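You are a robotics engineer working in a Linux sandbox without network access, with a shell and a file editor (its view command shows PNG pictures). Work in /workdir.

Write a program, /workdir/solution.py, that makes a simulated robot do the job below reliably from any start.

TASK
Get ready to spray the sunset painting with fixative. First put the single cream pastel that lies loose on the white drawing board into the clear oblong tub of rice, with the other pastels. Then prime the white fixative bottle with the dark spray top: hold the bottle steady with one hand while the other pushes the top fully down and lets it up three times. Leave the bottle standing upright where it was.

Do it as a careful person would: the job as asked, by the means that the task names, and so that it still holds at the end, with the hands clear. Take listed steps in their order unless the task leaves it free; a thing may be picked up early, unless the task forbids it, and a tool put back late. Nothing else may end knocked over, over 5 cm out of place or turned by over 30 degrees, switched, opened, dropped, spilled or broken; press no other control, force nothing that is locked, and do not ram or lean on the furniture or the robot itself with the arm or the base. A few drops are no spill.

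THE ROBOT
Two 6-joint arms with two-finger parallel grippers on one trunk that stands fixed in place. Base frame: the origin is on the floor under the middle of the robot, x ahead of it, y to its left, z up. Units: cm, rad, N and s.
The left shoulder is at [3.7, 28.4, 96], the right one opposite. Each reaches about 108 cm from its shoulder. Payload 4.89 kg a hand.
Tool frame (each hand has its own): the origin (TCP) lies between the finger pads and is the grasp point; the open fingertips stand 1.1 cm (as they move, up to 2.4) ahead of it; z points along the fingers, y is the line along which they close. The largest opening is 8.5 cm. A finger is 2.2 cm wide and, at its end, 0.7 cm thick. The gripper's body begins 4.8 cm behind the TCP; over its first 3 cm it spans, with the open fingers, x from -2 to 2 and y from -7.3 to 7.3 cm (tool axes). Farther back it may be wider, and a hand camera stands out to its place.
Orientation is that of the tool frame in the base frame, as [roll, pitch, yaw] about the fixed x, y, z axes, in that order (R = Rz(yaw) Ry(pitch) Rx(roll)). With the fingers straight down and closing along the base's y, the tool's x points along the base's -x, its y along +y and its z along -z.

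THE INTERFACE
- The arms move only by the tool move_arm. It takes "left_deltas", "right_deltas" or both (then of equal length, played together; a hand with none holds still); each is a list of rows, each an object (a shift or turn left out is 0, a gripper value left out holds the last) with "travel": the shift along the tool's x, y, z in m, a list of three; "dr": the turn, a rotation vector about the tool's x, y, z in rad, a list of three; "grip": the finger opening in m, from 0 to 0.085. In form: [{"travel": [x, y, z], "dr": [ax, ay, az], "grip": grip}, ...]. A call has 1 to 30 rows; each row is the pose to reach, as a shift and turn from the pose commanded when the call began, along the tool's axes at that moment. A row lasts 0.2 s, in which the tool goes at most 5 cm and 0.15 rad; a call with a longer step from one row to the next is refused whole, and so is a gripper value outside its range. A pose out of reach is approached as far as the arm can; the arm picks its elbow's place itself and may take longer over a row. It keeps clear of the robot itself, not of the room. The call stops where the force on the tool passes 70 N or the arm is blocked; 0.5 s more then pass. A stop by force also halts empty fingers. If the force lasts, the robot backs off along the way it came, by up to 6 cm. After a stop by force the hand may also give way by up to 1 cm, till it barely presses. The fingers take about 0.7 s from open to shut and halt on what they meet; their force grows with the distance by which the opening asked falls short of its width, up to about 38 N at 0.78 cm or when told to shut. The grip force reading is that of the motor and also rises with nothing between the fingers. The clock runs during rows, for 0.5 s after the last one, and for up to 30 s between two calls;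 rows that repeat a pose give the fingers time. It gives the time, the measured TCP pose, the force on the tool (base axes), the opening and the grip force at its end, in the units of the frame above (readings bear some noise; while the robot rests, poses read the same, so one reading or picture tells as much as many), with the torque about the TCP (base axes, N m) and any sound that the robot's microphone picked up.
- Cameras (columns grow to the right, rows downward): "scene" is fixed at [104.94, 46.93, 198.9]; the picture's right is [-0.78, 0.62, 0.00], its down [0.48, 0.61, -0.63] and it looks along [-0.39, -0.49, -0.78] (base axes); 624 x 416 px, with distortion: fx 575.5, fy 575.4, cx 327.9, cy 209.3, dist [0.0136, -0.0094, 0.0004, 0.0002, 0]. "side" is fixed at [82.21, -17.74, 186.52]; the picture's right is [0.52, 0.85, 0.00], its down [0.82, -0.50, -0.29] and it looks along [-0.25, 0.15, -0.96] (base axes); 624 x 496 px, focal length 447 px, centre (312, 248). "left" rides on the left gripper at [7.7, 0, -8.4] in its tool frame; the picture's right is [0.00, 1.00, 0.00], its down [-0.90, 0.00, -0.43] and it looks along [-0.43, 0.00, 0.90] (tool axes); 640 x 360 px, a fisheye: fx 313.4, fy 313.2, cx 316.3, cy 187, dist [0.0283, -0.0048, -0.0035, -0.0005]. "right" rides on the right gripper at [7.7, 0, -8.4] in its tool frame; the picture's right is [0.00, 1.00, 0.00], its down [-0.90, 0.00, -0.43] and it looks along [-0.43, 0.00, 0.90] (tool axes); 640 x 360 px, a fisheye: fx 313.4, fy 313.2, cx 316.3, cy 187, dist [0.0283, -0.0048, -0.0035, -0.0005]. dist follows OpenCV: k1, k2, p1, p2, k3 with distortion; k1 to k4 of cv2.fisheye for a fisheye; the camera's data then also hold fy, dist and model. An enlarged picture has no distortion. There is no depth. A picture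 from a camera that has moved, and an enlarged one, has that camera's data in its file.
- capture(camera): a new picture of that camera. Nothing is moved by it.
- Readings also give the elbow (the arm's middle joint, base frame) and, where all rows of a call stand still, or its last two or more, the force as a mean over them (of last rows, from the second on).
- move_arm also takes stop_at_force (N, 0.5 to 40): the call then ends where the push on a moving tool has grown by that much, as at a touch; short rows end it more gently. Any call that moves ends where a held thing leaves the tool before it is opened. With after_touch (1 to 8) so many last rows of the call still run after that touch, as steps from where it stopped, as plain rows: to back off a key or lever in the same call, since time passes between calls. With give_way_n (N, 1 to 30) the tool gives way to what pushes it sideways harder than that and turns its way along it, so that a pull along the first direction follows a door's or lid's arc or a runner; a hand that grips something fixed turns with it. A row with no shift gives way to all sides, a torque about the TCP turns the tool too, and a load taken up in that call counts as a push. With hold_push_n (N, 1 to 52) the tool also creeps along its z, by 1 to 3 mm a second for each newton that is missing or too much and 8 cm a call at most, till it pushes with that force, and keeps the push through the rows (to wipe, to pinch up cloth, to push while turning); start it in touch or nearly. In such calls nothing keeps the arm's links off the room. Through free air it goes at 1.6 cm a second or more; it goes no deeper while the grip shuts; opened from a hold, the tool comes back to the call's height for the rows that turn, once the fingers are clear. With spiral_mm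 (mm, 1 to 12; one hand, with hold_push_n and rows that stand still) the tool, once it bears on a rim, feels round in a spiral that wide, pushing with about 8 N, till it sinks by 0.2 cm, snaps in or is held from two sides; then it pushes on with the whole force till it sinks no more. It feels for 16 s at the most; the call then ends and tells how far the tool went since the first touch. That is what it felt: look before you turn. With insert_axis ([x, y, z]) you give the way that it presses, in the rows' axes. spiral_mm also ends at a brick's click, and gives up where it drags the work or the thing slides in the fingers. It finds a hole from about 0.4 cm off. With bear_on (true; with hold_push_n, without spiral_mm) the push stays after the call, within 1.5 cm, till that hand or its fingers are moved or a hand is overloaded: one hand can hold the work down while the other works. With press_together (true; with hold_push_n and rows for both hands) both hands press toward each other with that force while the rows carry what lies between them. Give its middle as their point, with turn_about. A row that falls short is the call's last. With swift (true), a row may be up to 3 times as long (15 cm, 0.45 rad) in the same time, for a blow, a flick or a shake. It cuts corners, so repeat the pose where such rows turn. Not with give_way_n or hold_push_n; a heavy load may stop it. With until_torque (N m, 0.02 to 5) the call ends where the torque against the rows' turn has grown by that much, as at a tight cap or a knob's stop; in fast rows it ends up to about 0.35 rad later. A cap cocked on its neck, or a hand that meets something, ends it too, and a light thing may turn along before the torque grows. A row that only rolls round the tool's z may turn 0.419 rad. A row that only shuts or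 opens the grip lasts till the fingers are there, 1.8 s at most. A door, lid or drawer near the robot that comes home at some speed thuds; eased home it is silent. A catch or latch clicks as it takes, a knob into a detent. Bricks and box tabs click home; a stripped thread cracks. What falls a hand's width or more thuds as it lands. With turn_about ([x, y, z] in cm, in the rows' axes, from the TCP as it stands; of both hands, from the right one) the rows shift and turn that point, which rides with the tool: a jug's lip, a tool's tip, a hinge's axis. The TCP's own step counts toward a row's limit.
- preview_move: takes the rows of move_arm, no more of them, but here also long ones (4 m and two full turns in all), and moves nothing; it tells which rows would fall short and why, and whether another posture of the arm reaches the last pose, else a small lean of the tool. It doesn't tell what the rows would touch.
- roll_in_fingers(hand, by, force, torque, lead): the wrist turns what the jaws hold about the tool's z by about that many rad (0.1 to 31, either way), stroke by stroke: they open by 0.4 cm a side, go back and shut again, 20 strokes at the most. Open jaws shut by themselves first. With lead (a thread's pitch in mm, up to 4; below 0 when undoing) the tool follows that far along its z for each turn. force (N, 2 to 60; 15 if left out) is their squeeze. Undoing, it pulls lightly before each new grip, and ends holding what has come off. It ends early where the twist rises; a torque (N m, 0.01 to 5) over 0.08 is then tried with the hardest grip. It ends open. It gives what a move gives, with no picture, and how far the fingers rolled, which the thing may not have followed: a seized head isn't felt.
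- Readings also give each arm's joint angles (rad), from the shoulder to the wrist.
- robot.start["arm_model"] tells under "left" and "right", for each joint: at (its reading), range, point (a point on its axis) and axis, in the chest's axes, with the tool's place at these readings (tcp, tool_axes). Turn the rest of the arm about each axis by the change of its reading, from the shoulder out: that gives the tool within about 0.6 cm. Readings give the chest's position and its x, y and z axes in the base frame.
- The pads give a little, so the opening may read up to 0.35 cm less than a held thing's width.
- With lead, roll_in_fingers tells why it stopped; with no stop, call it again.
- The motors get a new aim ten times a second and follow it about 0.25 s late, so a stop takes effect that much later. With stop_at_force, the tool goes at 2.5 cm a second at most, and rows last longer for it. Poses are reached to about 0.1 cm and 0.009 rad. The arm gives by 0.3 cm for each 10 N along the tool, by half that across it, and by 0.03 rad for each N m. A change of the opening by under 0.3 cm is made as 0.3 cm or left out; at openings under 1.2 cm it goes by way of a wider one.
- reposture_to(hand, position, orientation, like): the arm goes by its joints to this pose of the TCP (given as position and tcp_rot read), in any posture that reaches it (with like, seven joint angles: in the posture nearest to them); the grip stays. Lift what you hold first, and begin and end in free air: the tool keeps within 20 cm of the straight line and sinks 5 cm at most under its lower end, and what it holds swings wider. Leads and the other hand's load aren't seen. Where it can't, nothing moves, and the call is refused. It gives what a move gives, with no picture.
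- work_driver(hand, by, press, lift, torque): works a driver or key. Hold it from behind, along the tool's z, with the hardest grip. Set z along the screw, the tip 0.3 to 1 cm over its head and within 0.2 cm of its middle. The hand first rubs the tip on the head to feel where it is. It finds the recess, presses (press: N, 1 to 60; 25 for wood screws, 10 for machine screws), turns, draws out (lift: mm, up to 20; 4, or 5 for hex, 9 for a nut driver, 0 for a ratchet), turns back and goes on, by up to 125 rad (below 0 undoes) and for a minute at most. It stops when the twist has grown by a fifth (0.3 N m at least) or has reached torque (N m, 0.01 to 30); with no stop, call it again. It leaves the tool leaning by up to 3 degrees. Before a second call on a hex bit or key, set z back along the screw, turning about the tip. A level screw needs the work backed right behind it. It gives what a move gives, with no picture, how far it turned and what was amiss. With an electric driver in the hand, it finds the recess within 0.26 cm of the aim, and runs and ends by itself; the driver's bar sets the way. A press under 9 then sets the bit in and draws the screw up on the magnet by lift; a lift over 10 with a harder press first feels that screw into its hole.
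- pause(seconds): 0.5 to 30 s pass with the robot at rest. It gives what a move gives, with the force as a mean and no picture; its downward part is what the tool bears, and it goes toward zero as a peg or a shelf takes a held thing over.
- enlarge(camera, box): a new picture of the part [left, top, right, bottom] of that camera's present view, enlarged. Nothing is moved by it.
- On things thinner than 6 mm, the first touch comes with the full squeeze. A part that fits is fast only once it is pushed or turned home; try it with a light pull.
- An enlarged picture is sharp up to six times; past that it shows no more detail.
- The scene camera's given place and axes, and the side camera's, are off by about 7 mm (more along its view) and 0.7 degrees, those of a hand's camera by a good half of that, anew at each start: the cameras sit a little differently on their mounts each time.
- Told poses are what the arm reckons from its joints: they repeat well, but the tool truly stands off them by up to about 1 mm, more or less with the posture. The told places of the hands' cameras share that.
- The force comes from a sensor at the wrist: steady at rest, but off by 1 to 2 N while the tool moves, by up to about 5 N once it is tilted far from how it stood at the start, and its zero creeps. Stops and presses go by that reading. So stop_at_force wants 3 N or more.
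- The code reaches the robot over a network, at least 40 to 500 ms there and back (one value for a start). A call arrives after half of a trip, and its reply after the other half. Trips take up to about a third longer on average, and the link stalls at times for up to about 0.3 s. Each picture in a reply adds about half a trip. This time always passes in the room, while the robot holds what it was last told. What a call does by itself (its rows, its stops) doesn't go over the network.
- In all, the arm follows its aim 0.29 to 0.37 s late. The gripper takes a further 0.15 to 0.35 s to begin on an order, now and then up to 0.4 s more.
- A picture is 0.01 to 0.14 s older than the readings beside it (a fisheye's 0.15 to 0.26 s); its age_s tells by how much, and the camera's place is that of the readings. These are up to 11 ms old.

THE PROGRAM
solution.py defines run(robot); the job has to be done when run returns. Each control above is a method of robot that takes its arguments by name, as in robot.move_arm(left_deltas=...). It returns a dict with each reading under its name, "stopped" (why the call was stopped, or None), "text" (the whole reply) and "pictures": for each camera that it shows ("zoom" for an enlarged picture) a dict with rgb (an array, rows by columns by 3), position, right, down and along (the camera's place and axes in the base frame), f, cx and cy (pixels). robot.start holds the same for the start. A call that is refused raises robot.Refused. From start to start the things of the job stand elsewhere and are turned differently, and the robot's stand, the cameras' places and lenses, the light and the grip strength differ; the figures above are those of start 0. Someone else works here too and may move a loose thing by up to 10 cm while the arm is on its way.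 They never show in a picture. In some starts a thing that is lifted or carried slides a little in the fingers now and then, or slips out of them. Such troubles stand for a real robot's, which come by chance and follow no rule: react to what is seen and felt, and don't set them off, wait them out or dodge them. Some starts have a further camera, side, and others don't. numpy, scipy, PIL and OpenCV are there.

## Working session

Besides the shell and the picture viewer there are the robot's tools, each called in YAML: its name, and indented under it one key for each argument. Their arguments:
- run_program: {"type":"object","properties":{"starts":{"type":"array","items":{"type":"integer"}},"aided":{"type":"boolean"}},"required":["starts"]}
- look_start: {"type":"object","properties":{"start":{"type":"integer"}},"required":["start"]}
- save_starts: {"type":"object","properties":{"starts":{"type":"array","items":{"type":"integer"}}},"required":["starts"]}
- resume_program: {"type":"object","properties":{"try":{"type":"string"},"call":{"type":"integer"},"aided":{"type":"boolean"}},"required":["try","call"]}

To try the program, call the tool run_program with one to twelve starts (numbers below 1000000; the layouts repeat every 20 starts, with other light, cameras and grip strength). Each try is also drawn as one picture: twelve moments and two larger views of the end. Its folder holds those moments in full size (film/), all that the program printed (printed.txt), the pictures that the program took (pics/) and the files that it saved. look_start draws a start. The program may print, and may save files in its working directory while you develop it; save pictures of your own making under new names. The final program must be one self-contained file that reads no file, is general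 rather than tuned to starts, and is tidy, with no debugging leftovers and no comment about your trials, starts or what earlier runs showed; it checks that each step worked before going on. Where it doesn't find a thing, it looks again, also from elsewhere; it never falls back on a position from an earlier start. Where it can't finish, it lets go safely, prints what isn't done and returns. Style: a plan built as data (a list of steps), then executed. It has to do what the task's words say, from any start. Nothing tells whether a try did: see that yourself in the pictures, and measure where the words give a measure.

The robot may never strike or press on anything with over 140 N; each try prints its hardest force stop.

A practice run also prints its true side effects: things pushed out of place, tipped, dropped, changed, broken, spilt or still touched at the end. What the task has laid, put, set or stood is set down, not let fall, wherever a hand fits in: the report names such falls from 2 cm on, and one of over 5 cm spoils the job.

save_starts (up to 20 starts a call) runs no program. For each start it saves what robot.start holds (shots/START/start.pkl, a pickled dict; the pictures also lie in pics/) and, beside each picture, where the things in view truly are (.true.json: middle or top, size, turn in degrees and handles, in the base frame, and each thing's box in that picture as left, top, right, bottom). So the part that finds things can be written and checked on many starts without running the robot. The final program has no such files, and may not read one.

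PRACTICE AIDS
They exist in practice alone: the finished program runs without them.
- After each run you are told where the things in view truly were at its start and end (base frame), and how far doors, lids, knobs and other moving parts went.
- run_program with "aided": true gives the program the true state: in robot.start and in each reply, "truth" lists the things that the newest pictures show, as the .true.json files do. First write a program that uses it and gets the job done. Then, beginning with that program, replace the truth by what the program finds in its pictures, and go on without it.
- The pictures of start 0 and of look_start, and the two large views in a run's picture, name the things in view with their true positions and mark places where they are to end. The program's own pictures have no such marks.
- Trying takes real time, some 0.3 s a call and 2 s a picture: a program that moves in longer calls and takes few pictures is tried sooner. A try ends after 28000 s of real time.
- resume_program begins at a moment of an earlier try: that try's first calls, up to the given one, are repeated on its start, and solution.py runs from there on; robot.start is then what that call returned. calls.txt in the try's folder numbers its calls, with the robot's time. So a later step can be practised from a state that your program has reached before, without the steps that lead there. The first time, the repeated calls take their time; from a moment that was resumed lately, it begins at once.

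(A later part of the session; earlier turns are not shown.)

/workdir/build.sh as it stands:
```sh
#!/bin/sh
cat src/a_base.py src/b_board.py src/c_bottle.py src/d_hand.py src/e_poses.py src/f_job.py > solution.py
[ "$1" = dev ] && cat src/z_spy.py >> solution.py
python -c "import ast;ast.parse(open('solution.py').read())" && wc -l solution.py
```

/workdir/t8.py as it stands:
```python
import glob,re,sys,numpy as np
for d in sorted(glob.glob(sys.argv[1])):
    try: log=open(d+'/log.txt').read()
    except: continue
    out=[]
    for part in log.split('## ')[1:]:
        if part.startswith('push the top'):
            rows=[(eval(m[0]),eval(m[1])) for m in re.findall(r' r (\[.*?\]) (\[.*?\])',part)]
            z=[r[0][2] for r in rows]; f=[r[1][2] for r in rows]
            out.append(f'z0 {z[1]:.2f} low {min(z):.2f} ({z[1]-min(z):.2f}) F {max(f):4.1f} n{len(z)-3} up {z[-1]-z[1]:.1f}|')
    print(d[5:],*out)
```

```bash
cd /workdir && grep -A16 "## stand the bottle" runs/013_start67/log.txt | cut -c1-200; cat runs/013_start67/printed.txt; echo; for d in runs/024_*; do echo -n "${d#runs/024_} pastel: "; sed -n '/## pick up/,/## see that the pastel/p' $d/log.txt | awk '/ r \[/{for(i=1;i<=NF;i++) if($i ~ /\]$/) k=i; if($(k+1)<1.4||$(k+2)>1) printf "%s/%s ", $(k+1),$(k+2)}'; echo; echo -n "     bottle: ";  awk '/ l \[/{for(i=1;i<=NF;i++) if($i ~ /\]$/) k=i; if($(k+1)<5.9) printf "%s ", $(k+2)}' $d/log.txt; echo; done; python t8.py 'runs/024_*'; grep -h "stopped" runs/024_*/log.txt | grep -v "as much as was asked" | cut -c1-220 | head
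```

```text
## stand the bottle where it was
      84 129.1 l [73.18, 19.3, 90.07] [0.7, -4.4, 0.3] 5.61 1.3 
      85 131.0 l [73.17, 19.31, 89.98] [0.7, -3.8, -0.2] 6.15 0.1 
      86 132.5 l [73.17, 19.31, 89.98] [0.7, -4.0, -0.5] 8.52 0.1 
      87 capture {'camera': 'left'}
    find_bottle [73.64 19.31 80.  ] 0 (0.66) err [0.14 0.01] -85 [0.0s]
    find_bottle [73.64 19.31 80.  ] 0 (0.66) err [0.14 0.01] -85 [0.1s]
    find_nozzle [73.64 19.31 80.  ] -94 (0.84) err [0.14 0.01] 1 [0.0s]
      88 133.6 l [73.43, 19.29, 89.05] [-0.4, -2.9, -0.3] 8.52 0.0 
      89 capture {'camera': 'left'}
    find_bottle [73.64 19.36 80.  ] 0 (0.67) err [0.14 0.06] -85 [0.0s]
    find_bottle [73.64 19.36 80.  ] 0 (0.67) err [0.14 0.06] -85 [0.1s]
    find_nozzle [73.64 19.36 80.  ] -94 (0.77) err [0.14 0.06] 1 [0.0s]
      90 135.6 l [73.42, 19.3, 89.05] [-0.6, -2.7, 0.4] 5.49 21.9 
      91 136.7 l [73.44, 19.32, 89.98] [-0.2, -2.8, -2.6] 5.49 22.1 
      92 140.6 l [81.32, 36.33, 90.06] [0.1, -3.3, -2.8] 5.49 21.6 
      93 142.5 l [81.37, 36.31, 89.04] [-0.3, -3.0, -2.1] 5.49 22.0 stopped in row 7 (left hand): the force on the tool changed by as much as was asked; the commanded pose now lies on the row's line, 
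Done: the pastel lies in the tub, and the primed bottle stands where it was.

start107 pastel: 1.15/3.9 1.15/21.8 1.15/21.6 1.15/21.5 1.15/22.3 1.15/22.0 1.15/22.4 
     bottle: 18.3 18.3 18.6 18.3 18.2 18.3 18.3 17.9 18.3 18.4 
start115 pastel: 1.16/3.9 1.16/21.0 1.16/20.1 1.16/20.5 1.16/20.9 1.16/20.5 1.16/20.6 
     bottle: 18.0 17.7 18.1 17.9 18.6 18.6 18.7 18.2 
start117 pastel: 1.16/5.3 1.16/5.3 1.16/20.8 1.16/20.7 1.16/21.2 1.16/20.8 1.16/21.0 1.16/20.4 
     bottle: 17.0 17.5 17.3 
start200 pastel: 1.15/18.3 1.15/18.5 1.15/18.1 1.15/19.0 1.15/18.5 1.15/18.5 
     bottle: 34.9 35.4 33.9 
start201 pastel: 1.15/17.8 1.15/17.5 1.15/18.0 1.15/18.0 1.15/17.8 1.15/17.2 
     bottle: 28.7 
start202 pastel: 1.15/17.6 1.15/18.2 1.15/17.9 1.15/17.7 1.15/17.9 1.15/17.3 
     bottle: 22.4 22.4 22.6 22.7 22.4 22.0 22.2 22.5 21.9 22.1 
start203 pastel: 1.16/17.2 1.16/17.3 1.16/17.0 1.16/17.3 1.16/17.1 1.16/17.0 
     bottle: 21.9 22.1 22.0 21.5 21.6 21.7 21.2 21.3 
start204 pastel: 1.16/18.4 1.16/18.1 1.16/17.8 1.16/18.0 1.16/18.1 1.16/18.1 
     bottle: 24.3 24.2 24.2 23.8 23.8 23.4 23.6 23.4 
start205 pastel: 1.15/17.1 1.15/17.8 1.15/18.1 1.15/17.5 1.15/17.5 1.15/17.3 
     bottle: 24.7 24.9 24.3 24.6 25.0 24.8 24.6 24.3 24.5 24.5 
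start206 pastel: 1.12/19.0 1.12/17.9 1.12/18.6 1.12/18.7 1.12/18.0 1.12/18.5 
     bottle: 23.1 22.9 23.7 
start209 pastel: 1.15/17.9 1.15/17.6 1.15/17.5 1.15/17.9 1.15/18.0 1.15/17.8 
     bottle: 35.2 
start4121 pastel: 1.12/2.3 1.12/20.0 1.12/19.8 1.12/19.7 1.12/19.6 1.12/20.1 1.12/19.8 
     bottle: 16.7 
024_start107 z0 102.87 low 102.20 (0.67) F 27.5 n6 up 1.2| z0 102.84 low 102.19 (0.65) F 20.0 n5 up 1.2| z0 102.87 low 102.18 (0.69) F 22.5 n5 up 1.1|
024_start115 z0 102.77 low 102.11 (0.66) F 27.0 n6 up 1.2| z0 102.76 low 102.09 (0.67) F 27.1 n6 up 1.2| z0 102.76 low 102.11 (0.65) F 28.1 n6 up 1.2|
024_start117 z0 102.72 low 102.08 (0.64) F 34.0 n7 up 1.2| z0 102.69 low 102.05 (0.64) F 34.0 n7 up 1.2| z0 102.71 low 102.06 (0.65) F 35.5 n7 up 1.2|
024_start200 z0 102.80 low 102.14 (0.66) F 43.5 n8 up 1.2| z0 102.78 low 102.11 (0.67) F 42.8 n8 up 1.2| z0 102.82 low 102.12 (0.70) F 43.4 n8 up 1.2|
024_start201 z0 102.64 low 101.98 (0.66) F 40.7 n8 up 1.2| z0 102.66 low 101.99 (0.67) F 42.4 n8 up 1.2| z0 102.67 low 101.99 (0.68) F 39.7 n8 up 1.2|
024_start202 z0 102.92 low 102.28 (0.64) F 29.3 n6 up 1.2| z0 102.90 low 102.23 (0.67) F 27.1 n6 up 1.2| z0 102.91 low 102.22 (0.69) F 26.0 n6 up 1.2|
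024_start203 z0 102.80 low 102.13 (0.67) F 26.6 n6 up 1.2| z0 102.80 low 102.14 (0.66) F 26.6 n6 up 1.1| z0 102.76 low 102.14 (0.62) F 22.3 n5 up 1.1|
024_start204 z0 102.78 low 102.11 (0.67) F 27.6 n6 up 1.2| z0 102.72 low 102.05 (0.67) F 27.8 n6 up 1.2| z0 102.74 low 102.08 (0.66) F 27.4 n6 up 1.2|
024_start205 z0 102.71 low 102.03 (0.68) F 33.0 n7 up 1.2| z0 102.68 low 101.99 (0.69) F 32.3 n7 up 1.2| z0 102.67 low 102.00 (0.67) F 31.9 n7 up 1.2|
024_start206 z0 102.76 low 102.09 (0.67) F 26.6 n6 up 1.2| z0 102.75 low 102.09 (0.66) F 29.1 n6 up 1.2| z0 102.72 low 102.08 (0.64) F 27.2 n6 up 1.2|
024_start209 z0 102.69 low 102.04 (0.65) F 29.3 n6 up 1.2| z0 102.71 low 102.03 (0.68) F 27.9 n6 up 1.2| z0 102.70 low 102.02 (0.68) F 28.6 n6 up 1.1|
024_start4121 z0 102.83 low 102.17 (0.66) F 30.0 n6 up 1.2| z0 102.79 low 102.15 (0.64) F 28.8 n6 up 1.2| z0 102.83 low 102.18 (0.65) F 29.6 n6 up 1.1|
```

```bash
cd /workdir && ./build.sh && grep -c "development\|_fp\|Spy" solution.py; md5sum solution.py; cp solution.py solution_v3.py
```

```text
1263 solution.py
0
d4bd87272a8b59156df5746c647b608f  solution.py
```

run_program:
  starts: [5210,81731,640252,3393,77014,902655,18476,463297,29938,735119,6047,358808]

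```text
start 5210: the program ran to its end; ended at 141 s after 85 calls; force stops 0; side effects: none; picture: runs/025_start5210/film.png
truly, at the start (base frame, cm): cream pastel middle [73.0, -8.6, 80.7], turned -105.0 degrees; rice tub middle [86.6, -14.4, 82.8], turned -153.0 degrees; fixative bottle middle [85.1, 34.4, 89.0], turned 53.0 degrees; fixative pump middle [85.1, 34.4, 99.6], slid to -0.0 (shut 0.0, open 0.6)
truly, at the end (base frame, cm): cream pastel middle [90.5, -14.8, 81.7], turned -177.0 degrees; rice tub middle [86.6, -14.4, 82.8], turned -153.0 degrees; fixative bottle middle [84.2, 34.1, 89.0], turned 54.0 degrees; fixative pump middle [84.2, 34.1, 99.6], slid to -0.0 (shut 0.0, open 0.6)
truly, parts that move: fixative pump slides from 0 (shut) to 6 (open) mm: -0 at the start, -0 to 6 on the way, -0 at the end
Done: the pastel lies in the tub, and the primed bottle stands where it was.

start 81731: the program ran to its end; ended at 112 s after 71 calls; force stops 0; side effects: none; picture: runs/025_start81731/film.png
truly, at the start (base frame, cm): cream pastel middle [74.2, -10.5, 80.7], turned -99.0 degrees; rice tub middle [80.9, -21.8, 82.8], turned -136.0 degrees; fixative bottle middle [68.4, 14.9, 89.0], turned -62.0 degrees; fixative pump middle [68.4, 14.9, 99.6], slid to -0.0 (shut 0.0, open 0.6)
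truly, at the end (base frame, cm): cream pastel middle [83.2, -21.3, 81.6], turned -103.0 degrees; rice tub middle [80.9, -21.8, 82.8], turned -136.0 degrees; fixative bottle middle [68.4, 14.9, 89.0], turned -62.0 degrees; fixative pump middle [68.4, 14.9, 99.6], slid to -0.0 (shut 0.0, open 0.6)
truly, parts that move: fixative pump slides from 0 (shut) to 6 (open) mm: -0 at the start, -0 to 6 on the way, -0 at the end
Done: the pastel lies in the tub, and the primed bottle stands where it was.

start 640252: the program ran to its end; ended at 144 s after 76 calls; force stops 0; side effects: none; picture: runs/025_start640252/film.png
truly, at the start (base frame, cm): cream pastel middle [72.4, -7.3, 80.7], turned -96.0 degrees; rice tub middle [85.8, -21.5, 82.8], turned -147.0 degrees; fixative bottle middle [72.2, 14.7, 89.0], turned -96.0 degrees; fixative pump middle [72.2, 14.7, 99.6], slid to -0.0 (shut 0.0, open 0.6)
truly, at the end (base frame, cm): cream pastel middle [91.4, -20.5, 81.6], turned -53.0 degrees; rice tub middle [85.8, -21.5, 82.8], turned -147.0 degrees; fixative bottle middle [72.2, 14.7, 89.0], turned -94.0 degrees; fixative pump middle [72.2, 14.7, 99.6], slid to -0.0 (shut 0.0, open 0.6)
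truly, parts that move: fixative pump slides from 0 (shut) to 6 (open) mm: -0 at the start, -0 to 6 on the way, -0 at the end
Done: the pastel lies in the tub, and the primed bottle stands where it was.

start 3393: the program ran to its end; ended at 175 s after 102 calls; force stops 0; side effects: none; picture: runs/025_start3393/film.png
truly, at the start (base frame, cm): cream pastel middle [80.5, -7.2, 80.7], turned -58.0 degrees; rice tub middle [88.5, -20.4, 82.8], turned -47.0 degrees; fixative bottle middle [83.7, 27.9, 89.0], turned -169.0 degrees; fixative pump middle [83.7, 27.9, 99.6], slid to -0.0 (shut 0.0, open 0.6)
truly, at the end (base frame, cm): cream pastel middle [83.9, -14.4, 81.7], turned -46.0 degrees; rice tub middle [88.5, -20.4, 82.8], turned -47.0 degrees; fixative bottle middle [83.8, 27.8, 89.0], turned -175.0 degrees; fixative pump middle [83.8, 27.8, 99.6], slid to -0.0 (shut 0.0, open 0.6)
truly, parts that move: fixative pump slides from 0 (shut) to 6 (open) mm: -0 at the start, -0 to 6 on the way, -0 at the end
Done: the pastel lies in the tub, and the primed bottle stands where it was.

start 77014: the program ran to its end; ended at 166 s after 86 calls; force stops 0; side effects: none; picture: runs/025_start77014/film.png
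truly, at the start (base frame, cm): cream pastel middle [77.8, -3.5, 80.7], turned 14.0 degrees; rice tub middle [85.7, -14.5, 82.8], turned -147.0 degrees; fixative bottle middle [94.3, 34.4, 89.0], turned -92.0 degrees; fixative pump middle [94.3, 34.4, 99.6], slid to -0.0 (shut 0.0, open 0.6)
truly, at the end (base frame, cm): cream pastel middle [87.8, -14.9, 81.7], turned 46.0 degrees; rice tub middle [85.7, -14.5, 82.8], turned -147.0 degrees; fixative bottle middle [94.3, 34.4, 89.0], turned -93.0 degrees; fixative pump middle [94.3, 34.4, 99.6], slid to -0.0 (shut 0.0, open 0.6)
truly, parts that move: fixative pump slides from 0 (shut) to 6 (open) mm: -0 at the start, -0 to 6 on the way, -0 at the end
Done: the pastel lies in the tub, and the primed bottle stands where it was.

start 902655: the program ran to its end; ended at 142 s after 90 calls; force stops 0; side effects: none; picture: runs/025_start902655/film.png
truly, at the start (base frame, cm): cream pastel middle [75.4, -11.8, 80.7], turned -118.0 degrees; rice tub middle [83.4, -22.8, 82.8], turned 40.0 degrees; fixative bottle middle [86.4, 29.4, 89.0], turned 0.0 degrees; fixative pump middle [86.4, 29.4, 99.6], slid to -0.0 (shut 0.0, open 0.6)
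truly, at the end (base frame, cm): cream pastel middle [77.3, -26.5, 81.6], turned -148.0 degrees; rice tub middle [83.4, -22.8, 82.8], turned 40.0 degrees; fixative bottle middle [86.3, 29.2, 89.0], turned -1.0 degrees; fixative pump middle [86.3, 29.2, 99.6], slid to -0.0 (shut 0.0, open 0.6)
truly, parts that move: fixative pump slides from 0 (shut) to 6 (open) mm: -0 at the start, -0 to 6 on the way, -0 at the end
Done: the pastel lies in the tub, and the primed bottle stands where it was.

start 18476: the program ran to its end; ended at 190 s after 106 calls; force stops 0; side effects: none; picture: runs/025_start18476/film.png
truly, at the start (base frame, cm): cream pastel middle [70.4, -15.5, 80.7], turned -120.0 degrees; rice tub middle [84.3, -24.4, 82.8], turned -139.0 degrees; fixative bottle middle [92.1, 36.9, 89.0], turned 125.0 degrees; fixative pump middle [92.1, 36.9, 99.6], slid to -0.0 (shut 0.0, open 0.6)
truly, at the end (base frame, cm): cream pastel middle [90.3, -19.9, 81.7], turned -137.0 degrees; rice tub middle [84.3, -24.4, 82.8], turned -139.0 degrees; fixative bottle middle [92.1, 36.8, 89.0], turned 127.0 degrees; fixative pump middle [92.1, 36.8, 99.6], slid to -0.0 (shut 0.0, open 0.6)
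truly, parts that move: fixative pump slides from 0 (shut) to 6 (open) mm: -0 at the start, -0 to 6 on the way, -0 at the end
Done: the pastel lies in the tub, and the primed bottle stands where it was.

start 463297: the program ran to its end; ended at 124 s after 77 calls; force stops 0; side effects: none; picture: runs/025_start463297/film.png
truly, at the start (base frame, cm): cream pastel middle [75.0, -10.8, 80.7], turned -115.0 degrees; rice tub middle [85.8, -21.5, 82.8], turned -147.0 degrees; fixative bottle middle [67.1, 19.6, 89.0], turned 74.0 degrees; fixative pump middle [67.1, 19.6, 99.6], slid to -0.0 (shut 0.0, open 0.6)
truly, at the end (base frame, cm): cream pastel middle [87.7, -21.6, 81.5], turned -129.0 degrees; rice tub middle [85.8, -21.5, 82.8], turned -147.0 degrees; fixative bottle middle [67.1, 19.6, 89.0], turned 73.0 degrees; fixative pump middle [67.1, 19.6, 99.6], slid to -0.0 (shut 0.0, open 0.6)
truly, parts that move: fixative pump slides from 0 (shut) to 6 (open) mm: -0 at the start, -0 to 6 on the way, -0 at the end
Done: the pastel lies in the tub, and the primed bottle stands where it was.

start 29938: the program ran to its end; ended at 147 s after 89 calls; force stops 0; side effects: none; picture: runs/025_start29938/film.png
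truly, at the start (base frame, cm): cream pastel middle [71.1, -11.0, 80.7], turned 31.0 degrees; rice tub middle [89.3, -10.9, 82.8], turned -147.0 degrees; fixative bottle middle [77.1, 39.0, 89.0], turned 50.0 degrees; fixative pump middle [77.1, 39.0, 99.6], slid to -0.0 (shut 0.0, open 0.6)
truly, at the end (base frame, cm): cream pastel middle [82.9, -9.8, 81.7], turned -61.0 degrees; rice tub middle [89.3, -10.9, 82.8], turned -147.0 degrees; fixative bottle middle [77.4, 39.0, 89.0], turned 53.0 degrees; fixative pump middle [77.4, 39.0, 99.6], slid to -0.0 (shut 0.0, open 0.6)
truly, parts that move: fixative pump slides from 0 (shut) to 6 (open) mm: -0 at the start, -0 to 6 on the way, -0 at the end
Done: the pastel lies in the tub, and the primed bottle stands where it was.

start 735119: the program ran to its end; ended at 139 s after 90 calls; force stops 0; side effects: none; picture: runs/025_start735119/film.png
truly, at the start (base frame, cm): cream pastel middle [65.2, -10.0, 80.7], turned -91.0 degrees; rice tub middle [82.2, -18.0, 82.8], turned -147.0 degrees; fixative bottle middle [74.9, 36.1, 89.0], turned 79.0 degrees; fixative pump middle [74.9, 36.1, 99.6], slid to -0.0 (shut 0.0, open 0.6)
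truly, at the end (base frame, cm): cream pastel middle [88.8, -14.3, 81.7], turned -147.0 degrees; rice tub middle [82.2, -18.0, 82.8], turned -147.0 degrees; fixative bottle middle [75.1, 36.1, 89.0], turned 79.0 degrees; fixative pump middle [75.1, 36.1, 99.6], slid to -0.0 (shut 0.0, open 0.6)
truly, parts that move: fixative pump slides from 0 (shut) to 6 (open) mm: -0 at the start, -0 to 6 on the way, -0 at the end
Done: the pastel lies in the tub, and the primed bottle stands where it was.

start 6047: the program ran to its end; ended at 151 s after 96 calls; force stops 0; side effects: none; picture: runs/025_start6047/film.png
truly, at the start (base frame, cm): cream pastel middle [77.9, -5.7, 80.7], turned 67.0 degrees; rice tub middle [82.4, -24.4, 82.8], turned -133.0 degrees; fixative bottle middle [81.5, 36.3, 89.0], turned 91.0 degrees; fixative pump middle [81.5, 36.3, 99.6], slid to -0.0 (shut 0.0, open 0.6)
truly, at the end (base frame, cm): cream pastel middle [87.6, -19.7, 81.7], turned 49.0 degrees; rice tub middle [82.4, -24.4, 82.8], turned -133.0 degrees; fixative bottle middle [81.4, 36.4, 89.0], turned 89.0 degrees; fixative pump middle [81.4, 36.4, 99.6], slid to -0.0 (shut 0.0, open 0.6)
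truly, parts that move: fixative pump slides from 0 (shut) to 6 (open) mm: -0 at the start, -0 to 6 on the way, -0 at the end
Done: the pastel lies in the tub, and the primed bottle stands where it was.

start 358808: the program ran to its end; ended at 121 s after 79 calls; force stops 0; side effects: none; picture: runs/025_start358808/film.png
truly, at the start (base frame, cm): cream pastel middle [84.5, -9.2, 80.7], turned 140.0 degrees; rice tub middle [79.8, -22.4, 82.8], turned -67.0 degrees; fixative bottle middle [67.5, 12.8, 89.0], turned 26.0 degrees; fixative pump middle [67.5, 12.8, 99.6], slid to -0.0 (shut 0.0, open 0.6); terracotta pastel middle [73.2, -19.3, 81.1], turned -57.0 degrees; brown pastel middle [74.8, -23.0, 81.3], turned -84.0 degrees; pale green pastel middle [75.0, -19.5, 81.0], turned -55.0 degrees
truly, at the end (base frame, cm): cream pastel middle [77.5, -15.7, 81.7], turned -168.0 degrees; rice tub middle [79.8, -22.4, 82.8], turned -67.0 degrees; fixative bottle middle [67.5, 12.8, 89.0], turned 27.0 degrees; fixative pump middle [67.5, 12.8, 99.6], slid to -0.0 (shut 0.0, open 0.6); terracotta pastel middle [73.2, -19.3, 81.1], turned -57.0 degrees; brown pastel middle [74.8, -23.0, 81.3], turned -84.0 degrees; pale green pastel middle [75.0, -19.6, 81.0], turned -52.0 degrees; lavender pastel middle [75.5, -18.6, 81.0], turned -55.0 degrees
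truly, parts that move: fixative pump slides from 0 (shut) to 6 (open) mm: -0 at the start, -0 to 6 on the way, -0 at the end
Done: the pastel lies in the tub, and the primed bottle stands where it was.
```

View /workdir/runs/025_start18476/film.png

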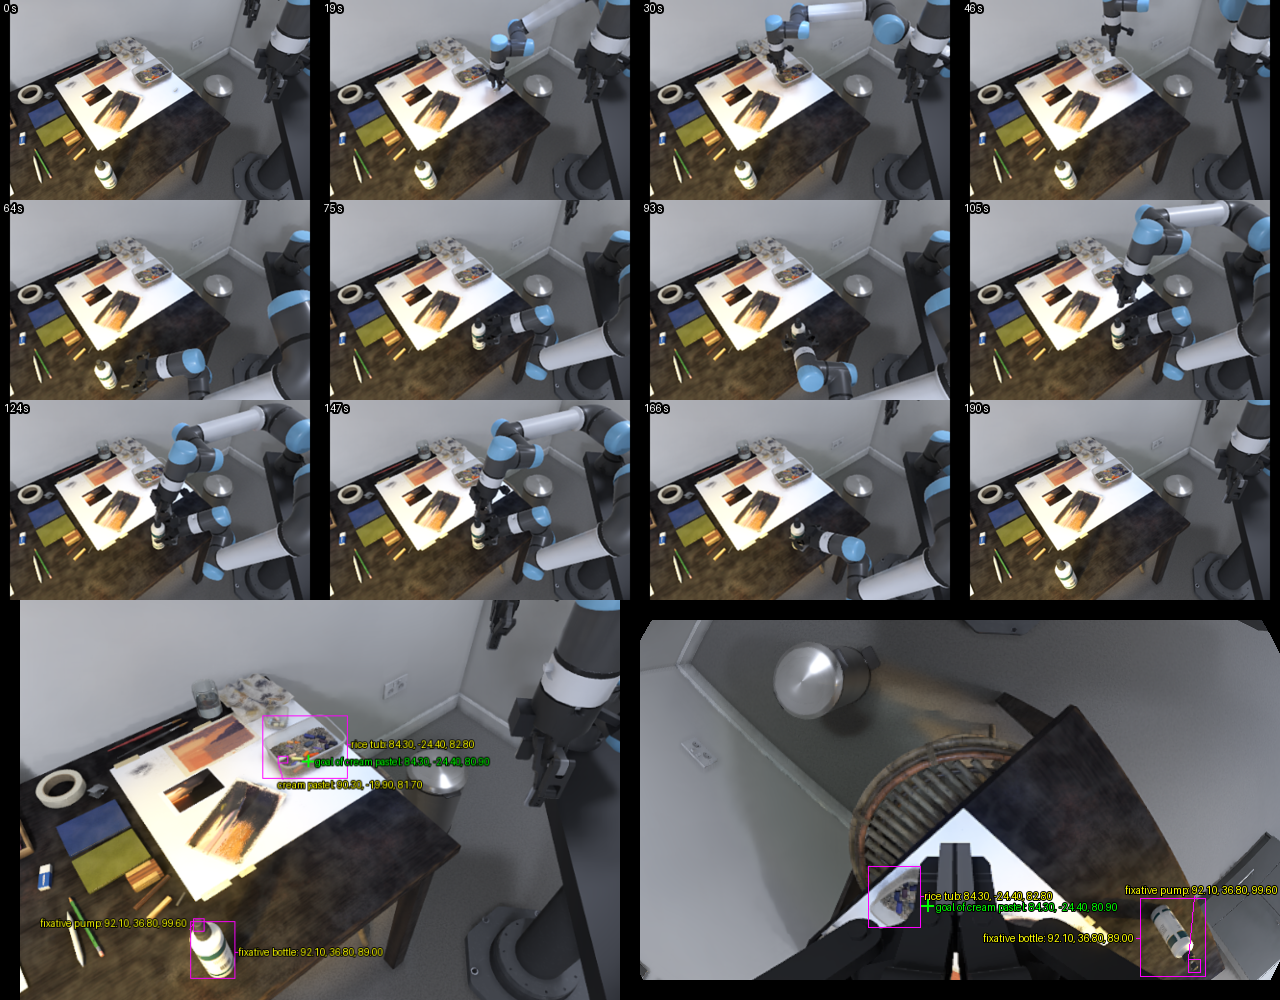

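run_program:
  starts: [12340,56781,99002,410003,7724,284465,61906,850209,33321,147788,509996,2213]

```text
start 12340: the program ran to its end; ended at 114 s after 74 calls; force stops 0; side effects: none; picture: runs/026_start12340/film.png
truly, at the start (base frame, cm): cream pastel middle [78.0, -9.8, 80.7], turned 0.0 degrees; rice tub middle [80.8, -26.9, 82.8], turned -48.0 degrees; fixative bottle middle [66.5, 8.6, 89.0], turned 87.0 degrees; fixative pump middle [66.5, 8.6, 99.6], slid to -0.0 (shut 0.0, open 0.6)
truly, at the end (base frame, cm): cream pastel middle [76.8, -21.2, 81.7], turned -42.0 degrees; rice tub middle [80.8, -26.9, 82.8], turned -48.0 degrees; fixative bottle middle [66.5, 8.6, 89.0], turned 85.0 degrees; fixative pump middle [66.5, 8.6, 99.6], slid to -0.0 (shut 0.0, open 0.6)
truly, parts that move: fixative pump slides from 0 (shut) to 6 (open) mm: -0 at the start, -0 to 6 on the way, -0 at the end
Done: the pastel lies in the tub, and the primed bottle stands where it was.

start 56781: the program ran to its end; ended at 131 s after 73 calls; force stops 0; side effects: none; picture: runs/026_start56781/film.png
truly, at the start (base frame, cm): cream pastel middle [71.9, -18.6, 80.7], turned -96.0 degrees; rice tub middle [82.5, -27.8, 82.8], turned -41.0 degrees; fixative bottle middle [70.1, 13.1, 89.0], turned -139.0 degrees; fixative pump middle [70.1, 13.1, 99.6], slid to -0.0 (shut 0.0, open 0.6); terracotta pastel middle [75.1, -27.9, 81.1], turned -31.0 degrees; pale green pastel middle [76.9, -27.3, 81.0], turned -29.0 degrees; lavender pastel middle [76.9, -26.2, 81.0], turned -32.0 degrees; brown pastel middle [78.2, -30.6, 81.3], turned -58.0 degrees; yellow pastel middle [78.7, -26.6, 81.1],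 turned -80.0 degrees; red pastel middle [79.5, -29.6, 81.0], turned -56.0 degrees; pink pastel middle [79.6, -24.8, 81.1], turned -46.0 degrees
truly, at the end (base frame, cm): cream pastel middle [82.0, -25.9, 81.5], turned -112.0 degrees; rice tub middle [82.5, -27.8, 82.8], turned -41.0 degrees; fixative bottle middle [70.1, 13.1, 89.0], turned -139.0 degrees; fixative pump middle [70.1, 13.1, 99.6], slid to -0.0 (shut 0.0, open 0.6); terracotta pastel middle [75.1, -27.9, 81.1], turned -31.0 degrees; pale green pastel middle [76.9, -27.3, 81.0], turned -29.0 degrees; lavender pastel middle [76.9, -26.2, 81.0], turned -32.0 degrees; brown pastel middle [78.2, -30.6, 81.3], turned -58.0 degrees; yellow pastel middle [78.6, -26.6, 81.1], turned -78.0 degrees; red pastel middle [79.5, -29.6, 81.0], turned -56.0 degrees; pink pastel middle [79.4, -24.8, 81.1], turned -47.0 degrees
truly, parts that move: fixative pump slides from 0 (shut) to 6 (open) mm: -0 at the start, -0 to 6 on the way, -0 at the end
Done: the pastel lies in the tub, and the primed bottle stands where it was.

start 99002: the program ran to its end; ended at 146 s after 90 calls; force stops 0; side effects: none; picture: runs/026_start99002/film.png
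truly, at the start (base frame, cm): cream pastel middle [78.8, -0.2, 80.7], turned 160.0 degrees; rice tub middle [85.3, -18.5, 82.8], turned -146.0 degrees; fixative bottle middle [91.1, 27.2, 89.0], turned 64.0 degrees; fixative pump middle [91.1, 27.2, 99.6], slid to -0.0 (shut 0.0, open 0.6)
truly, at the end (base frame, cm): cream pastel middle [91.5, -17.6, 81.7], turned 142.0 degrees; rice tub middle [85.3, -18.5, 82.8], turned -146.0 degrees; fixative bottle middle [91.1, 27.2, 89.0], turned 63.0 degrees; fixative pump middle [91.1, 27.2, 99.6], slid to -0.0 (shut 0.0, open 0.6)
truly, parts that move: fixative pump slides from 0 (shut) to 6 (open) mm: -0 at the start, -0 to 6 on the way, -0 at the end
Done: the pastel lies in the tub, and the primed bottle stands where it was.

start 410003: the program ran to its end; ended at 155 s after 92 calls; force stops 0; side effects: none; picture: runs/026_start410003/film.png
truly, at the start (base frame, cm): cream pastel middle [65.6, -10.1, 80.7], turned 68.0 degrees; rice tub middle [81.5, -18.2, 82.8], turned 36.0 degrees; fixative bottle middle [89.3, 38.6, 89.0], turned 55.0 degrees; fixative pump middle [89.3, 38.6, 99.6], slid to -0.0 (shut 0.0, open 0.6)
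truly, at the end (base frame, cm): cream pastel middle [75.4, -21.7, 81.7], turned 33.0 degrees; rice tub middle [81.5, -18.2, 82.8], turned 36.0 degrees; fixative bottle middle [89.6, 38.6, 89.0], turned 48.0 degrees; fixative pump middle [89.6, 38.6, 99.6], slid to -0.0 (shut 0.0, open 0.6)
truly, parts that move: fixative pump slides from 0 (shut) to 6 (open) mm: -0 at the start, -0 to 6 on the way, -0 at the end
Done: the pastel lies in the tub, and the primed bottle stands where it was.

start 7724: the program ran to its end; ended at 170 s after 92 calls; force stops 0; side effects: none; picture: runs/026_start7724/film.png
truly, at the start (base frame, cm): cream pastel middle [71.2, -15.8, 80.7], turned 127.0 degrees; rice tub middle [81.5, -25.9, 82.8], turned 50.0 degrees; fixative bottle middle [80.5, 20.0, 89.0], turned -93.0 degrees; fixative pump middle [80.5, 20.0, 99.6], slid to -0.0 (shut 0.0, open 0.6)
truly, at the end (base frame, cm): cream pastel middle [76.1, -31.2, 81.7], turned 47.0 degrees; rice tub middle [81.5, -25.9, 82.8], turned 50.0 degrees; fixative bottle middle [80.6, 20.2, 89.0], turned -90.0 degrees; fixative pump middle [80.6, 20.2, 99.6], slid to -0.0 (shut 0.0, open 0.6)
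truly, parts that move: fixative pump slides from 0 (shut) to 6 (open) mm: -0 at the start, -0 to 6 on the way, -0 at the end
Done: the pastel lies in the tub, and the primed bottle stands where it was.

start 284465: the program ran to its end; ended at 142 s after 93 calls; force stops 0; side effects: none; picture: runs/026_start284465/film.png
truly, at the start (base frame, cm): cream pastel middle [66.8, -11.8, 80.7], turned 3.0 degrees; rice tub middle [80.7, -17.5, 82.8], turned 39.0 degrees; fixative bottle middle [80.0, 28.5, 89.0], turned 76.0 degrees; fixative pump middle [80.0, 28.5, 99.6], slid to -0.0 (shut 0.0, open 0.6)
truly, at the end (base frame, cm): cream pastel middle [74.6, -21.0, 81.7], turned 41.0 degrees; rice tub middle [80.7, -17.5, 82.8], turned 39.0 degrees; fixative bottle middle [79.9, 28.5, 89.0], turned 77.0 degrees; fixative pump middle [79.9, 28.5, 99.6], slid to -0.0 (shut 0.0, open 0.6)
truly, parts that move: fixative pump slides from 0 (shut) to 6 (open) mm: -0 at the start, -0 to 6 on the way, -0 at the end
Done: the pastel lies in the tub, and the primed bottle stands where it was.

start 61906: the program ran to its end; ended at 121 s after 74 calls; force stops 0; side effects: none; picture: runs/026_start61906/film.png
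truly, at the start (base frame, cm): cream pastel middle [71.6, -10.5, 80.7], turned 70.0 degrees; rice tub middle [83.3, -22.0, 82.8], turned 131.0 degrees; fixative bottle middle [77.0, 8.4, 89.0], turned 84.0 degrees; fixative pump middle [77.0, 8.4, 99.6], slid to -0.0 (shut 0.0, open 0.6)
truly, at the end (base frame, cm): cream pastel middle [87.1, -28.1, 81.7], turned 126.0 degrees; rice tub middle [83.3, -22.0, 82.8], turned 131.0 degrees; fixative bottle middle [77.2, 8.6, 89.0], turned 85.0 degrees; fixative pump middle [77.2, 8.6, 99.6], slid to -0.0 (shut 0.0, open 0.6)
truly, parts that move: fixative pump slides from 0 (shut) to 6 (open) mm: -0 at the start, -0 to 6 on the way, -0 at the end
Done: the pastel lies in the tub, and the primed bottle stands where it was.

start 850209: the program ran to its end; ended at 153 s after 80 calls; force stops 0; side effects: none; picture: runs/026_start850209/film.png
truly, at the start (base frame, cm): cream pastel middle [78.4, -7.8, 80.7], turned -50.0 degrees; rice tub middle [89.3, -18.0, 82.8], turned -147.0 degrees; fixative bottle middle [74.4, 12.6, 89.0], turned -103.0 degrees; fixative pump middle [74.4, 12.6, 99.6], slid to -0.0 (shut 0.0, open 0.6)
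truly, at the end (base frame, cm): cream pastel middle [90.7, -18.3, 81.7], turned -40.0 degrees; rice tub middle [89.3, -18.0, 82.8], turned -147.0 degrees; fixative bottle middle [74.4, 12.6, 89.0], turned -102.0 degrees; fixative pump middle [74.4, 12.6, 99.6], slid to -0.0 (shut 0.0, open 0.6)
truly, parts that move: fixative pump slides from 0 (shut) to 6 (open) mm: -0 at the start, -0 to 6 on the way, -0 at the end
Done: the pastel lies in the tub, and the primed bottle stands where it was.

start 33321: the program ran to its end; ended at 123 s after 79 calls; force stops 0; side effects: none; picture: runs/026_start33321/film.png
truly, at the start (base frame, cm): cream pastel middle [71.9, -18.6, 80.7], turned -96.0 degrees; rice tub middle [82.5, -27.8, 82.8], turned -41.0 degrees; fixative bottle middle [70.1, 13.1, 89.0], turned -139.0 degrees; fixative pump middle [70.1, 13.1, 99.6], slid to -0.0 (shut 0.0, open 0.6)
truly, at the end (base frame, cm): cream pastel middle [82.3, -25.7, 81.5], turned -115.0 degrees; rice tub middle [82.5, -27.8, 82.8], turned -41.0 degrees; fixative bottle middle [70.1, 13.1, 89.0], turned -139.0 degrees; fixative pump middle [70.1, 13.1, 99.6], slid to -0.0 (shut 0.0, open 0.6)
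truly, parts that move: fixative pump slides from 0 (shut) to 6 (open) mm: -0 at the start, -0 to 6 on the way, -0 at the end
Done: the pastel lies in the tub, and the primed bottle stands where it was.

start 147788: the program ran to its end; ended at 127 s after 73 calls; force stops 0; side effects: none; picture: runs/026_start147788/film.png
truly, at the start (base frame, cm): cream pastel middle [84.5, -9.3, 80.7], turned 140.0 degrees; rice tub middle [79.8, -22.4, 82.8], turned -67.0 degrees; fixative bottle middle [67.5, 12.8, 89.0], turned 26.0 degrees; fixative pump middle [67.5, 12.8, 99.6], slid to -0.0 (shut 0.0, open 0.6)
truly, at the end (base frame, cm): cream pastel middle [77.9, -15.8, 81.6], turned -166.0 degrees; rice tub middle [79.8, -22.4, 82.8], turned -67.0 degrees; fixative bottle middle [67.5, 12.8, 89.0], turned 27.0 degrees; fixative pump middle [67.5, 12.8, 99.6], slid to -0.0 (shut 0.0, open 0.6)
truly, parts that move: fixative pump slides from 0 (shut) to 6 (open) mm: -0 at the start, -0 to 6 on the way, -0 at the end
Done: the pastel lies in the tub, and the primed bottle stands where it was.

start 509996: the program ran to its end; ended at 190 s after 108 calls; force stops 0; side effects: none; picture: runs/026_start509996/film.png
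truly, at the start (base frame, cm): cream pastel middle [70.4, -15.5, 80.7], turned -120.0 degrees; rice tub middle [84.3, -24.4, 82.8], turned -139.0 degrees; fixative bottle middle [92.1, 36.9, 89.0], turned 125.0 degrees; fixative pump middle [92.1, 36.9, 99.6], slid to -0.0 (shut 0.0, open 0.6)
truly, at the end (base frame, cm): cream pastel middle [90.6, -20.1, 81.8], turned -129.0 degrees; rice tub middle [84.3, -24.4, 82.8], turned -139.0 degrees; fixative bottle middle [91.0, 36.7, 89.0], turned 128.0 degrees; fixative pump middle [91.0, 36.7, 99.6], slid to -0.0 (shut 0.0, open 0.6)
truly, parts that move: fixative pump slides from 0 (shut) to 6 (open) mm: -0 at the start, -0 to 6 on the way, -0 at the end
Done: the pastel lies in the tub, and the primed bottle stands where it was.

start 2213: the program ran to its end; ended at 163 s after 102 calls; force stops 0; side effects: none; picture: runs/026_start2213/film.png
truly, at the start (base frame, cm): cream pastel middle [80.5, -7.2, 80.7], turned -58.0 degrees; rice tub middle [88.5, -20.3, 82.8], turned -47.0 degrees; fixative bottle middle [83.7, 27.9, 89.0], turned -169.0 degrees; fixative pump middle [83.7, 27.9, 99.6], slid to -0.0 (shut 0.0, open 0.6)
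truly, at the end (base frame, cm): cream pastel middle [84.6, -14.7, 81.6], turned -47.0 degrees; rice tub middle [88.5, -20.3, 82.8], turned -47.0 degrees; fixative bottle middle [83.3, 27.9, 89.0], turned -166.0 degrees; fixative pump middle [83.3, 27.9, 99.6], slid to -0.0 (shut 0.0, open 0.6)
truly, parts that move: fixative pump slides from 0 (shut) to 6 (open) mm: -0 at the start, -0 to 6 on the way, -0 at the end
Done: the pastel lies in the tub, and the primed bottle stands where it was.
```

run_program:
  starts: [44450,918231,70772,305514,8835,662197,23458,190079,574067,36104,827382,9985]

```text
start 44450: the program ran to its end; ended at 164 s after 93 calls; force stops 0; side effects: none; picture: runs/027_start44450/film.png
truly, at the start (base frame, cm): cream pastel middle [73.0, -8.6, 80.7], turned -105.0 degrees; rice tub middle [86.6, -14.3, 82.8], turned -153.0 degrees; fixative bottle middle [85.1, 34.4, 89.0], turned 53.0 degrees; fixative pump middle [85.1, 34.4, 99.6], slid to -0.0 (shut 0.0, open 0.6)
truly, at the end (base frame, cm): cream pastel middle [89.9, -15.0, 81.6], turned -159.0 degrees; rice tub middle [86.6, -14.3, 82.8], turned -153.0 degrees; fixative bottle middle [85.4, 34.4, 89.0], turned 51.0 degrees; fixative pump middle [85.4, 34.4, 99.6], slid to -0.0 (shut 0.0, open 0.6)
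truly, parts that move: fixative pump slides from 0 (shut) to 6 (open) mm: -0 at the start, -0 to 6 on the way, -0 at the end
Done: the pastel lies in the tub, and the primed bottle stands where it was.

start 918231: the program ran to its end; ended at 122 s after 79 calls; force stops 0; side effects: none; picture: runs/027_start918231/film.png
truly, at the start (base frame, cm): cream pastel middle [74.2, -10.4, 80.7], turned -99.0 degrees; rice tub middle [80.9, -21.8, 82.8], turned -136.0 degrees; fixative bottle middle [68.4, 14.9, 89.0], turned -62.0 degrees; fixative pump middle [68.4, 14.9, 99.6], slid to -0.0 (shut 0.0, open 0.6)
truly, at the end (base frame, cm): cream pastel middle [83.2, -21.9, 81.6], turned -121.0 degrees; rice tub middle [80.9, -21.8, 82.8], turned -136.0 degrees; fixative bottle middle [68.4, 14.9, 89.0], turned -60.0 degrees; fixative pump middle [68.4, 14.9, 99.6], slid to -0.0 (shut 0.0, open 0.6)
truly, parts that move: fixative pump slides from 0 (shut) to 6 (open) mm: -0 at the start, -0 to 6 on the way, -0 at the end
Done: the pastel lies in the tub, and the primed bottle stands where it was.

start 70772: the program ran to its end; ended at 120 s after 72 calls; force stops 0; side effects: none; picture: runs/027_start70772/film.png
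truly, at the start (base frame, cm): cream pastel middle [72.4, -7.4, 80.7], turned -96.0 degrees; rice tub middle [85.7, -21.5, 82.8], turned -147.0 degrees; fixative bottle middle [72.2, 14.6, 89.0], turned -96.0 degrees; fixative pump middle [72.2, 14.6, 99.6], slid to -0.0 (shut 0.0, open 0.6)
truly, at the end (base frame, cm): cream pastel middle [91.9, -20.8, 81.5], turned -49.0 degrees; rice tub middle [85.7, -21.5, 82.8], turned -147.0 degrees; fixative bottle middle [72.2, 14.7, 89.0], turned -94.0 degrees; fixative pump middle [72.2, 14.7, 99.6], slid to -0.0 (shut 0.0, open 0.6)
truly, parts that move: fixative pump slides from 0 (shut) to 6 (open) mm: -0 at the start, -0 to 6 on the way, -0 at the end
Done: the pastel lies in the tub, and the primed bottle stands where it was.

start 305514: the program ran to its end; ended at 151 s after 89 calls; force stops 0; side effects: none; picture: runs/027_start305514/film.png
truly, at the start (base frame, cm): cream pastel middle [77.8, -3.5, 80.7], turned 14.0 degrees; rice tub middle [85.7, -14.5, 82.8], turned -147.0 degrees; fixative bottle middle [94.3, 34.4, 89.0], turned -92.0 degrees; fixative pump middle [94.3, 34.4, 99.6], slid to -0.0 (shut 0.0, open 0.6)
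truly, at the end (base frame, cm): cream pastel middle [87.8, -15.0, 81.6], turned -25.0 degrees; rice tub middle [85.7, -14.5, 82.8], turned -147.0 degrees; fixative bottle middle [94.3, 34.4, 89.0], turned -94.0 degrees; fixative pump middle [94.3, 34.4, 99.6], slid to -0.0 (shut 0.0, open 0.6)
truly, parts that move: fixative pump slides from 0 (shut) to 6 (open) mm: -0 at the start, -0 to 6 on the way, -0 at the end
Done: the pastel lies in the tub, and the primed bottle stands where it was.

start 8835: the program ran to its end; ended at 158 s after 92 calls; force stops 0; side effects: none; picture: runs/027_start8835/film.png
truly, at the start (base frame, cm): cream pastel middle [75.4, -11.8, 80.7], turned -118.0 degrees; rice tub middle [83.4, -22.8, 82.8], turned 40.0 degrees; fixative bottle middle [86.4, 29.4, 89.0], turned 0.0 degrees; fixative pump middle [86.4, 29.4, 99.6], slid to -0.0 (shut 0.0, open 0.6)
truly, at the end (base frame, cm): cream pastel middle [78.1, -26.4, 81.7], turned -150.0 degrees; rice tub middle [83.4, -22.8, 82.8], turned 40.0 degrees; fixative bottle middle [86.3, 29.4, 89.0], turned -1.0 degrees; fixative pump middle [86.3, 29.4, 99.6], slid to -0.0 (shut 0.0, open 0.6)
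truly, parts that move: fixative pump slides from 0 (shut) to 6 (open) mm: -0 at the start, -0 to 6 on the way, -0 at the end
Done: the pastel lies in the tub, and the primed bottle stands where it was.

start 662197: the program ran to its end; ended at 143 s after 77 calls; force stops 0; side effects: none; picture: runs/027_start662197/film.png
truly, at the start (base frame, cm): cream pastel middle [75.0, -10.8, 80.7], turned -115.0 degrees; rice tub middle [85.8, -21.5, 82.8], turned -147.0 degrees; fixative bottle middle [67.1, 19.6, 89.0], turned 74.0 degrees; fixative pump middle [67.1, 19.6, 99.6], slid to -0.0 (shut 0.0, open 0.6)
truly, at the end (base frame, cm): cream pastel middle [91.9, -18.2, 81.7], turned -158.0 degrees; rice tub middle [85.8, -21.5, 82.8], turned -147.0 degrees; fixative bottle middle [67.1, 19.5, 89.0], turned 73.0 degrees; fixative pump middle [67.1, 19.5, 99.6], slid to -0.0 (shut 0.0, open 0.6)
truly, parts that move: fixative pump slides from 0 (shut) to 6 (open) mm: -0 at the start, -0 to 6 on the way, -0 at the end
Done: the pastel lies in the tub, and the primed bottle stands where it was.

start 23458: the program ran to its end; ended at 160 s after 86 calls; force stops 0; side effects: none; picture: runs/027_start23458/film.png
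truly, at the start (base frame, cm): cream pastel middle [71.1, -11.0, 80.7], turned 31.0 degrees; rice tub middle [89.3, -10.9, 82.8], turned -147.0 degrees; fixative bottle middle [77.1, 39.0, 89.0], turned 50.0 degrees; fixative pump middle [77.1, 39.0, 99.6], slid to -0.0 (shut 0.0, open 0.6)
truly, at the end (base frame, cm): cream pastel middle [83.5, -10.1, 81.7], turned -60.0 degrees; rice tub middle [89.3, -10.9, 82.8], turned -147.0 degrees; fixative bottle middle [77.1, 39.1, 89.0], turned 51.0 degrees; fixative pump middle [77.1, 39.1, 99.6], slid to -0.0 (shut 0.0, open 0.6)
truly, parts that move: fixative pump slides from 0 (shut) to 6 (open) mm: -0 at the start, -0 to 6 on the way, -0 at the end
Done: the pastel lies in the tub, and the primed bottle stands where it was.

start 190079: the program ran to its end; ended at 144 s after 96 calls; force stops 0; side effects: none; picture: runs/027_start190079/film.png
truly, at the start (base frame, cm): cream pastel middle [65.2, -10.0, 80.7], turned -91.0 degrees; rice tub middle [82.2, -18.0, 82.8], turned -147.0 degrees; fixative bottle middle [75.0, 36.1, 89.0], turned 79.0 degrees; fixative pump middle [75.0, 36.1, 99.6], slid to -0.0 (shut 0.0, open 0.6)
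truly, at the end (base frame, cm): cream pastel middle [89.0, -14.5, 81.6], turned -146.0 degrees; rice tub middle [82.2, -18.0, 82.8], turned -147.0 degrees; fixative bottle middle [74.9, 36.0, 89.0], turned 80.0 degrees; fixative pump middle [74.9, 36.0, 99.6], slid to -0.0 (shut 0.0, open 0.6)
truly, parts that move: fixative pump slides from 0 (shut) to 6 (open) mm: -0 at the start, -0 to 6 on the way, -0 at the end
Because the pastel does not show in the tub, next: find the pastel and the tub.
Because the pastel lies in the tub, next: take the right hand away.
Done: the pastel lies in the tub, and the primed bottle stands where it was.

start 574067: the program ran to its end; ended at 147 s after 97 calls; force stops 0; side effects: none; picture: runs/027_start574067/film.png
truly, at the start (base frame, cm): cream pastel middle [77.9, -5.6, 80.7], turned 67.0 degrees; rice tub middle [82.4, -24.4, 82.8], turned -133.0 degrees; fixative bottle middle [81.5, 36.4, 89.0], turned 91.0 degrees; fixative pump middle [81.5, 36.4, 99.6], slid to -0.0 (shut 0.0, open 0.6)
truly, at the end (base frame, cm): cream pastel middle [87.5, -19.7, 81.8], turned 52.0 degrees; rice tub middle [82.4, -24.4, 82.8], turned -133.0 degrees; fixative bottle middle [81.4, 36.4, 89.0], turned 89.0 degrees; fixative pump middle [81.4, 36.4, 99.6], slid to -0.0 (shut 0.0, open 0.6)
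truly, parts that move: fixative pump slides from 0 (shut) to 6 (open) mm: -0 at the start, -0 to 6 on the way, -0 at the end
Done: the pastel lies in the tub, and the primed bottle stands where it was.

start 36104: the program ran to its end; ended at 146 s after 92 calls; force stops 0; side effects: none; picture: runs/027_start36104/film.png
truly, at the start (base frame, cm): cream pastel middle [71.2, -15.8, 80.7], turned 127.0 degrees; rice tub middle [81.5, -25.9, 82.8], turned 50.0 degrees; fixative bottle middle [80.5, 20.0, 89.0], turned -93.0 degrees; fixative pump middle [80.5, 20.0, 99.6], slid to -0.0 (shut 0.0, open 0.6)
truly, at the end (base frame, cm): cream pastel middle [76.0, -30.7, 81.7], turned 62.0 degrees; rice tub middle [81.5, -25.9, 82.8], turned 50.0 degrees; fixative bottle middle [80.9, 20.0, 89.0], turned -90.0 degrees; fixative pump middle [80.9, 20.0, 99.6], slid to -0.0 (shut 0.0, open 0.6)
truly, parts that move: fixative pump slides from 0 (shut) to 6 (open) mm: -0 at the start, -0 to 6 on the way, -0 at the end
Done: the pastel lies in the tub, and the primed bottle stands where it was.

start 827382: the program ran to its end; ended at 148 s after 93 calls; force stops 0; side effects: none; picture: runs/027_start827382/film.png
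truly, at the start (base frame, cm): cream pastel middle [78.8, -0.2, 80.7], turned 160.0 degrees; rice tub middle [85.3, -18.5, 82.8], turned -146.0 degrees; fixative bottle middle [91.1, 27.2, 89.0], turned 64.0 degrees; fixative pump middle [91.1, 27.2, 99.6], slid to -0.0 (shut 0.0, open 0.6)
truly, at the end (base frame, cm): cream pastel middle [91.1, -17.5, 81.7], turned 145.0 degrees; rice tub middle [85.3, -18.5, 82.8], turned -146.0 degrees; fixative bottle middle [91.1, 27.2, 89.0], turned 64.0 degrees; fixative pump middle [91.1, 27.2, 99.6], slid to -0.0 (shut 0.0, open 0.6)
truly, parts that move: fixative pump slides from 0 (shut) to 6 (open) mm: -0 at the start, -0 to 6 on the way, -0 at the end
Done: the pastel lies in the tub, and the primed bottle stands where it was.

start 9985: the program ran to its end; ended at 151 s after 93 calls; force stops 0; side effects: none; picture: runs/027_start9985/film.png
truly, at the start (base frame, cm): cream pastel middle [66.8, -11.8, 80.7], turned 3.0 degrees; rice tub middle [80.7, -17.5, 82.8], turned 39.0 degrees; fixative bottle middle [80.0, 28.5, 89.0], turned 76.0 degrees; fixative pump middle [80.0, 28.5, 99.6], slid to -0.0 (shut 0.0, open 0.6)
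truly, at the end (base frame, cm): cream pastel middle [74.8, -21.0, 81.7], turned 30.0 degrees; rice tub middle [80.7, -17.5, 82.8], turned 39.0 degrees; fixative bottle middle [80.0, 28.5, 89.0], turned 77.0 degrees; fixative pump middle [80.0, 28.5, 99.6], slid to -0.0 (shut 0.0, open 0.6)
truly, parts that move: fixative pump slides from 0 (shut) to 6 (open) mm: -0 at the start, -0 to 6 on the way, -0 at the end
Done: the pastel lies in the tub, and the primed bottle stands where it was.
```

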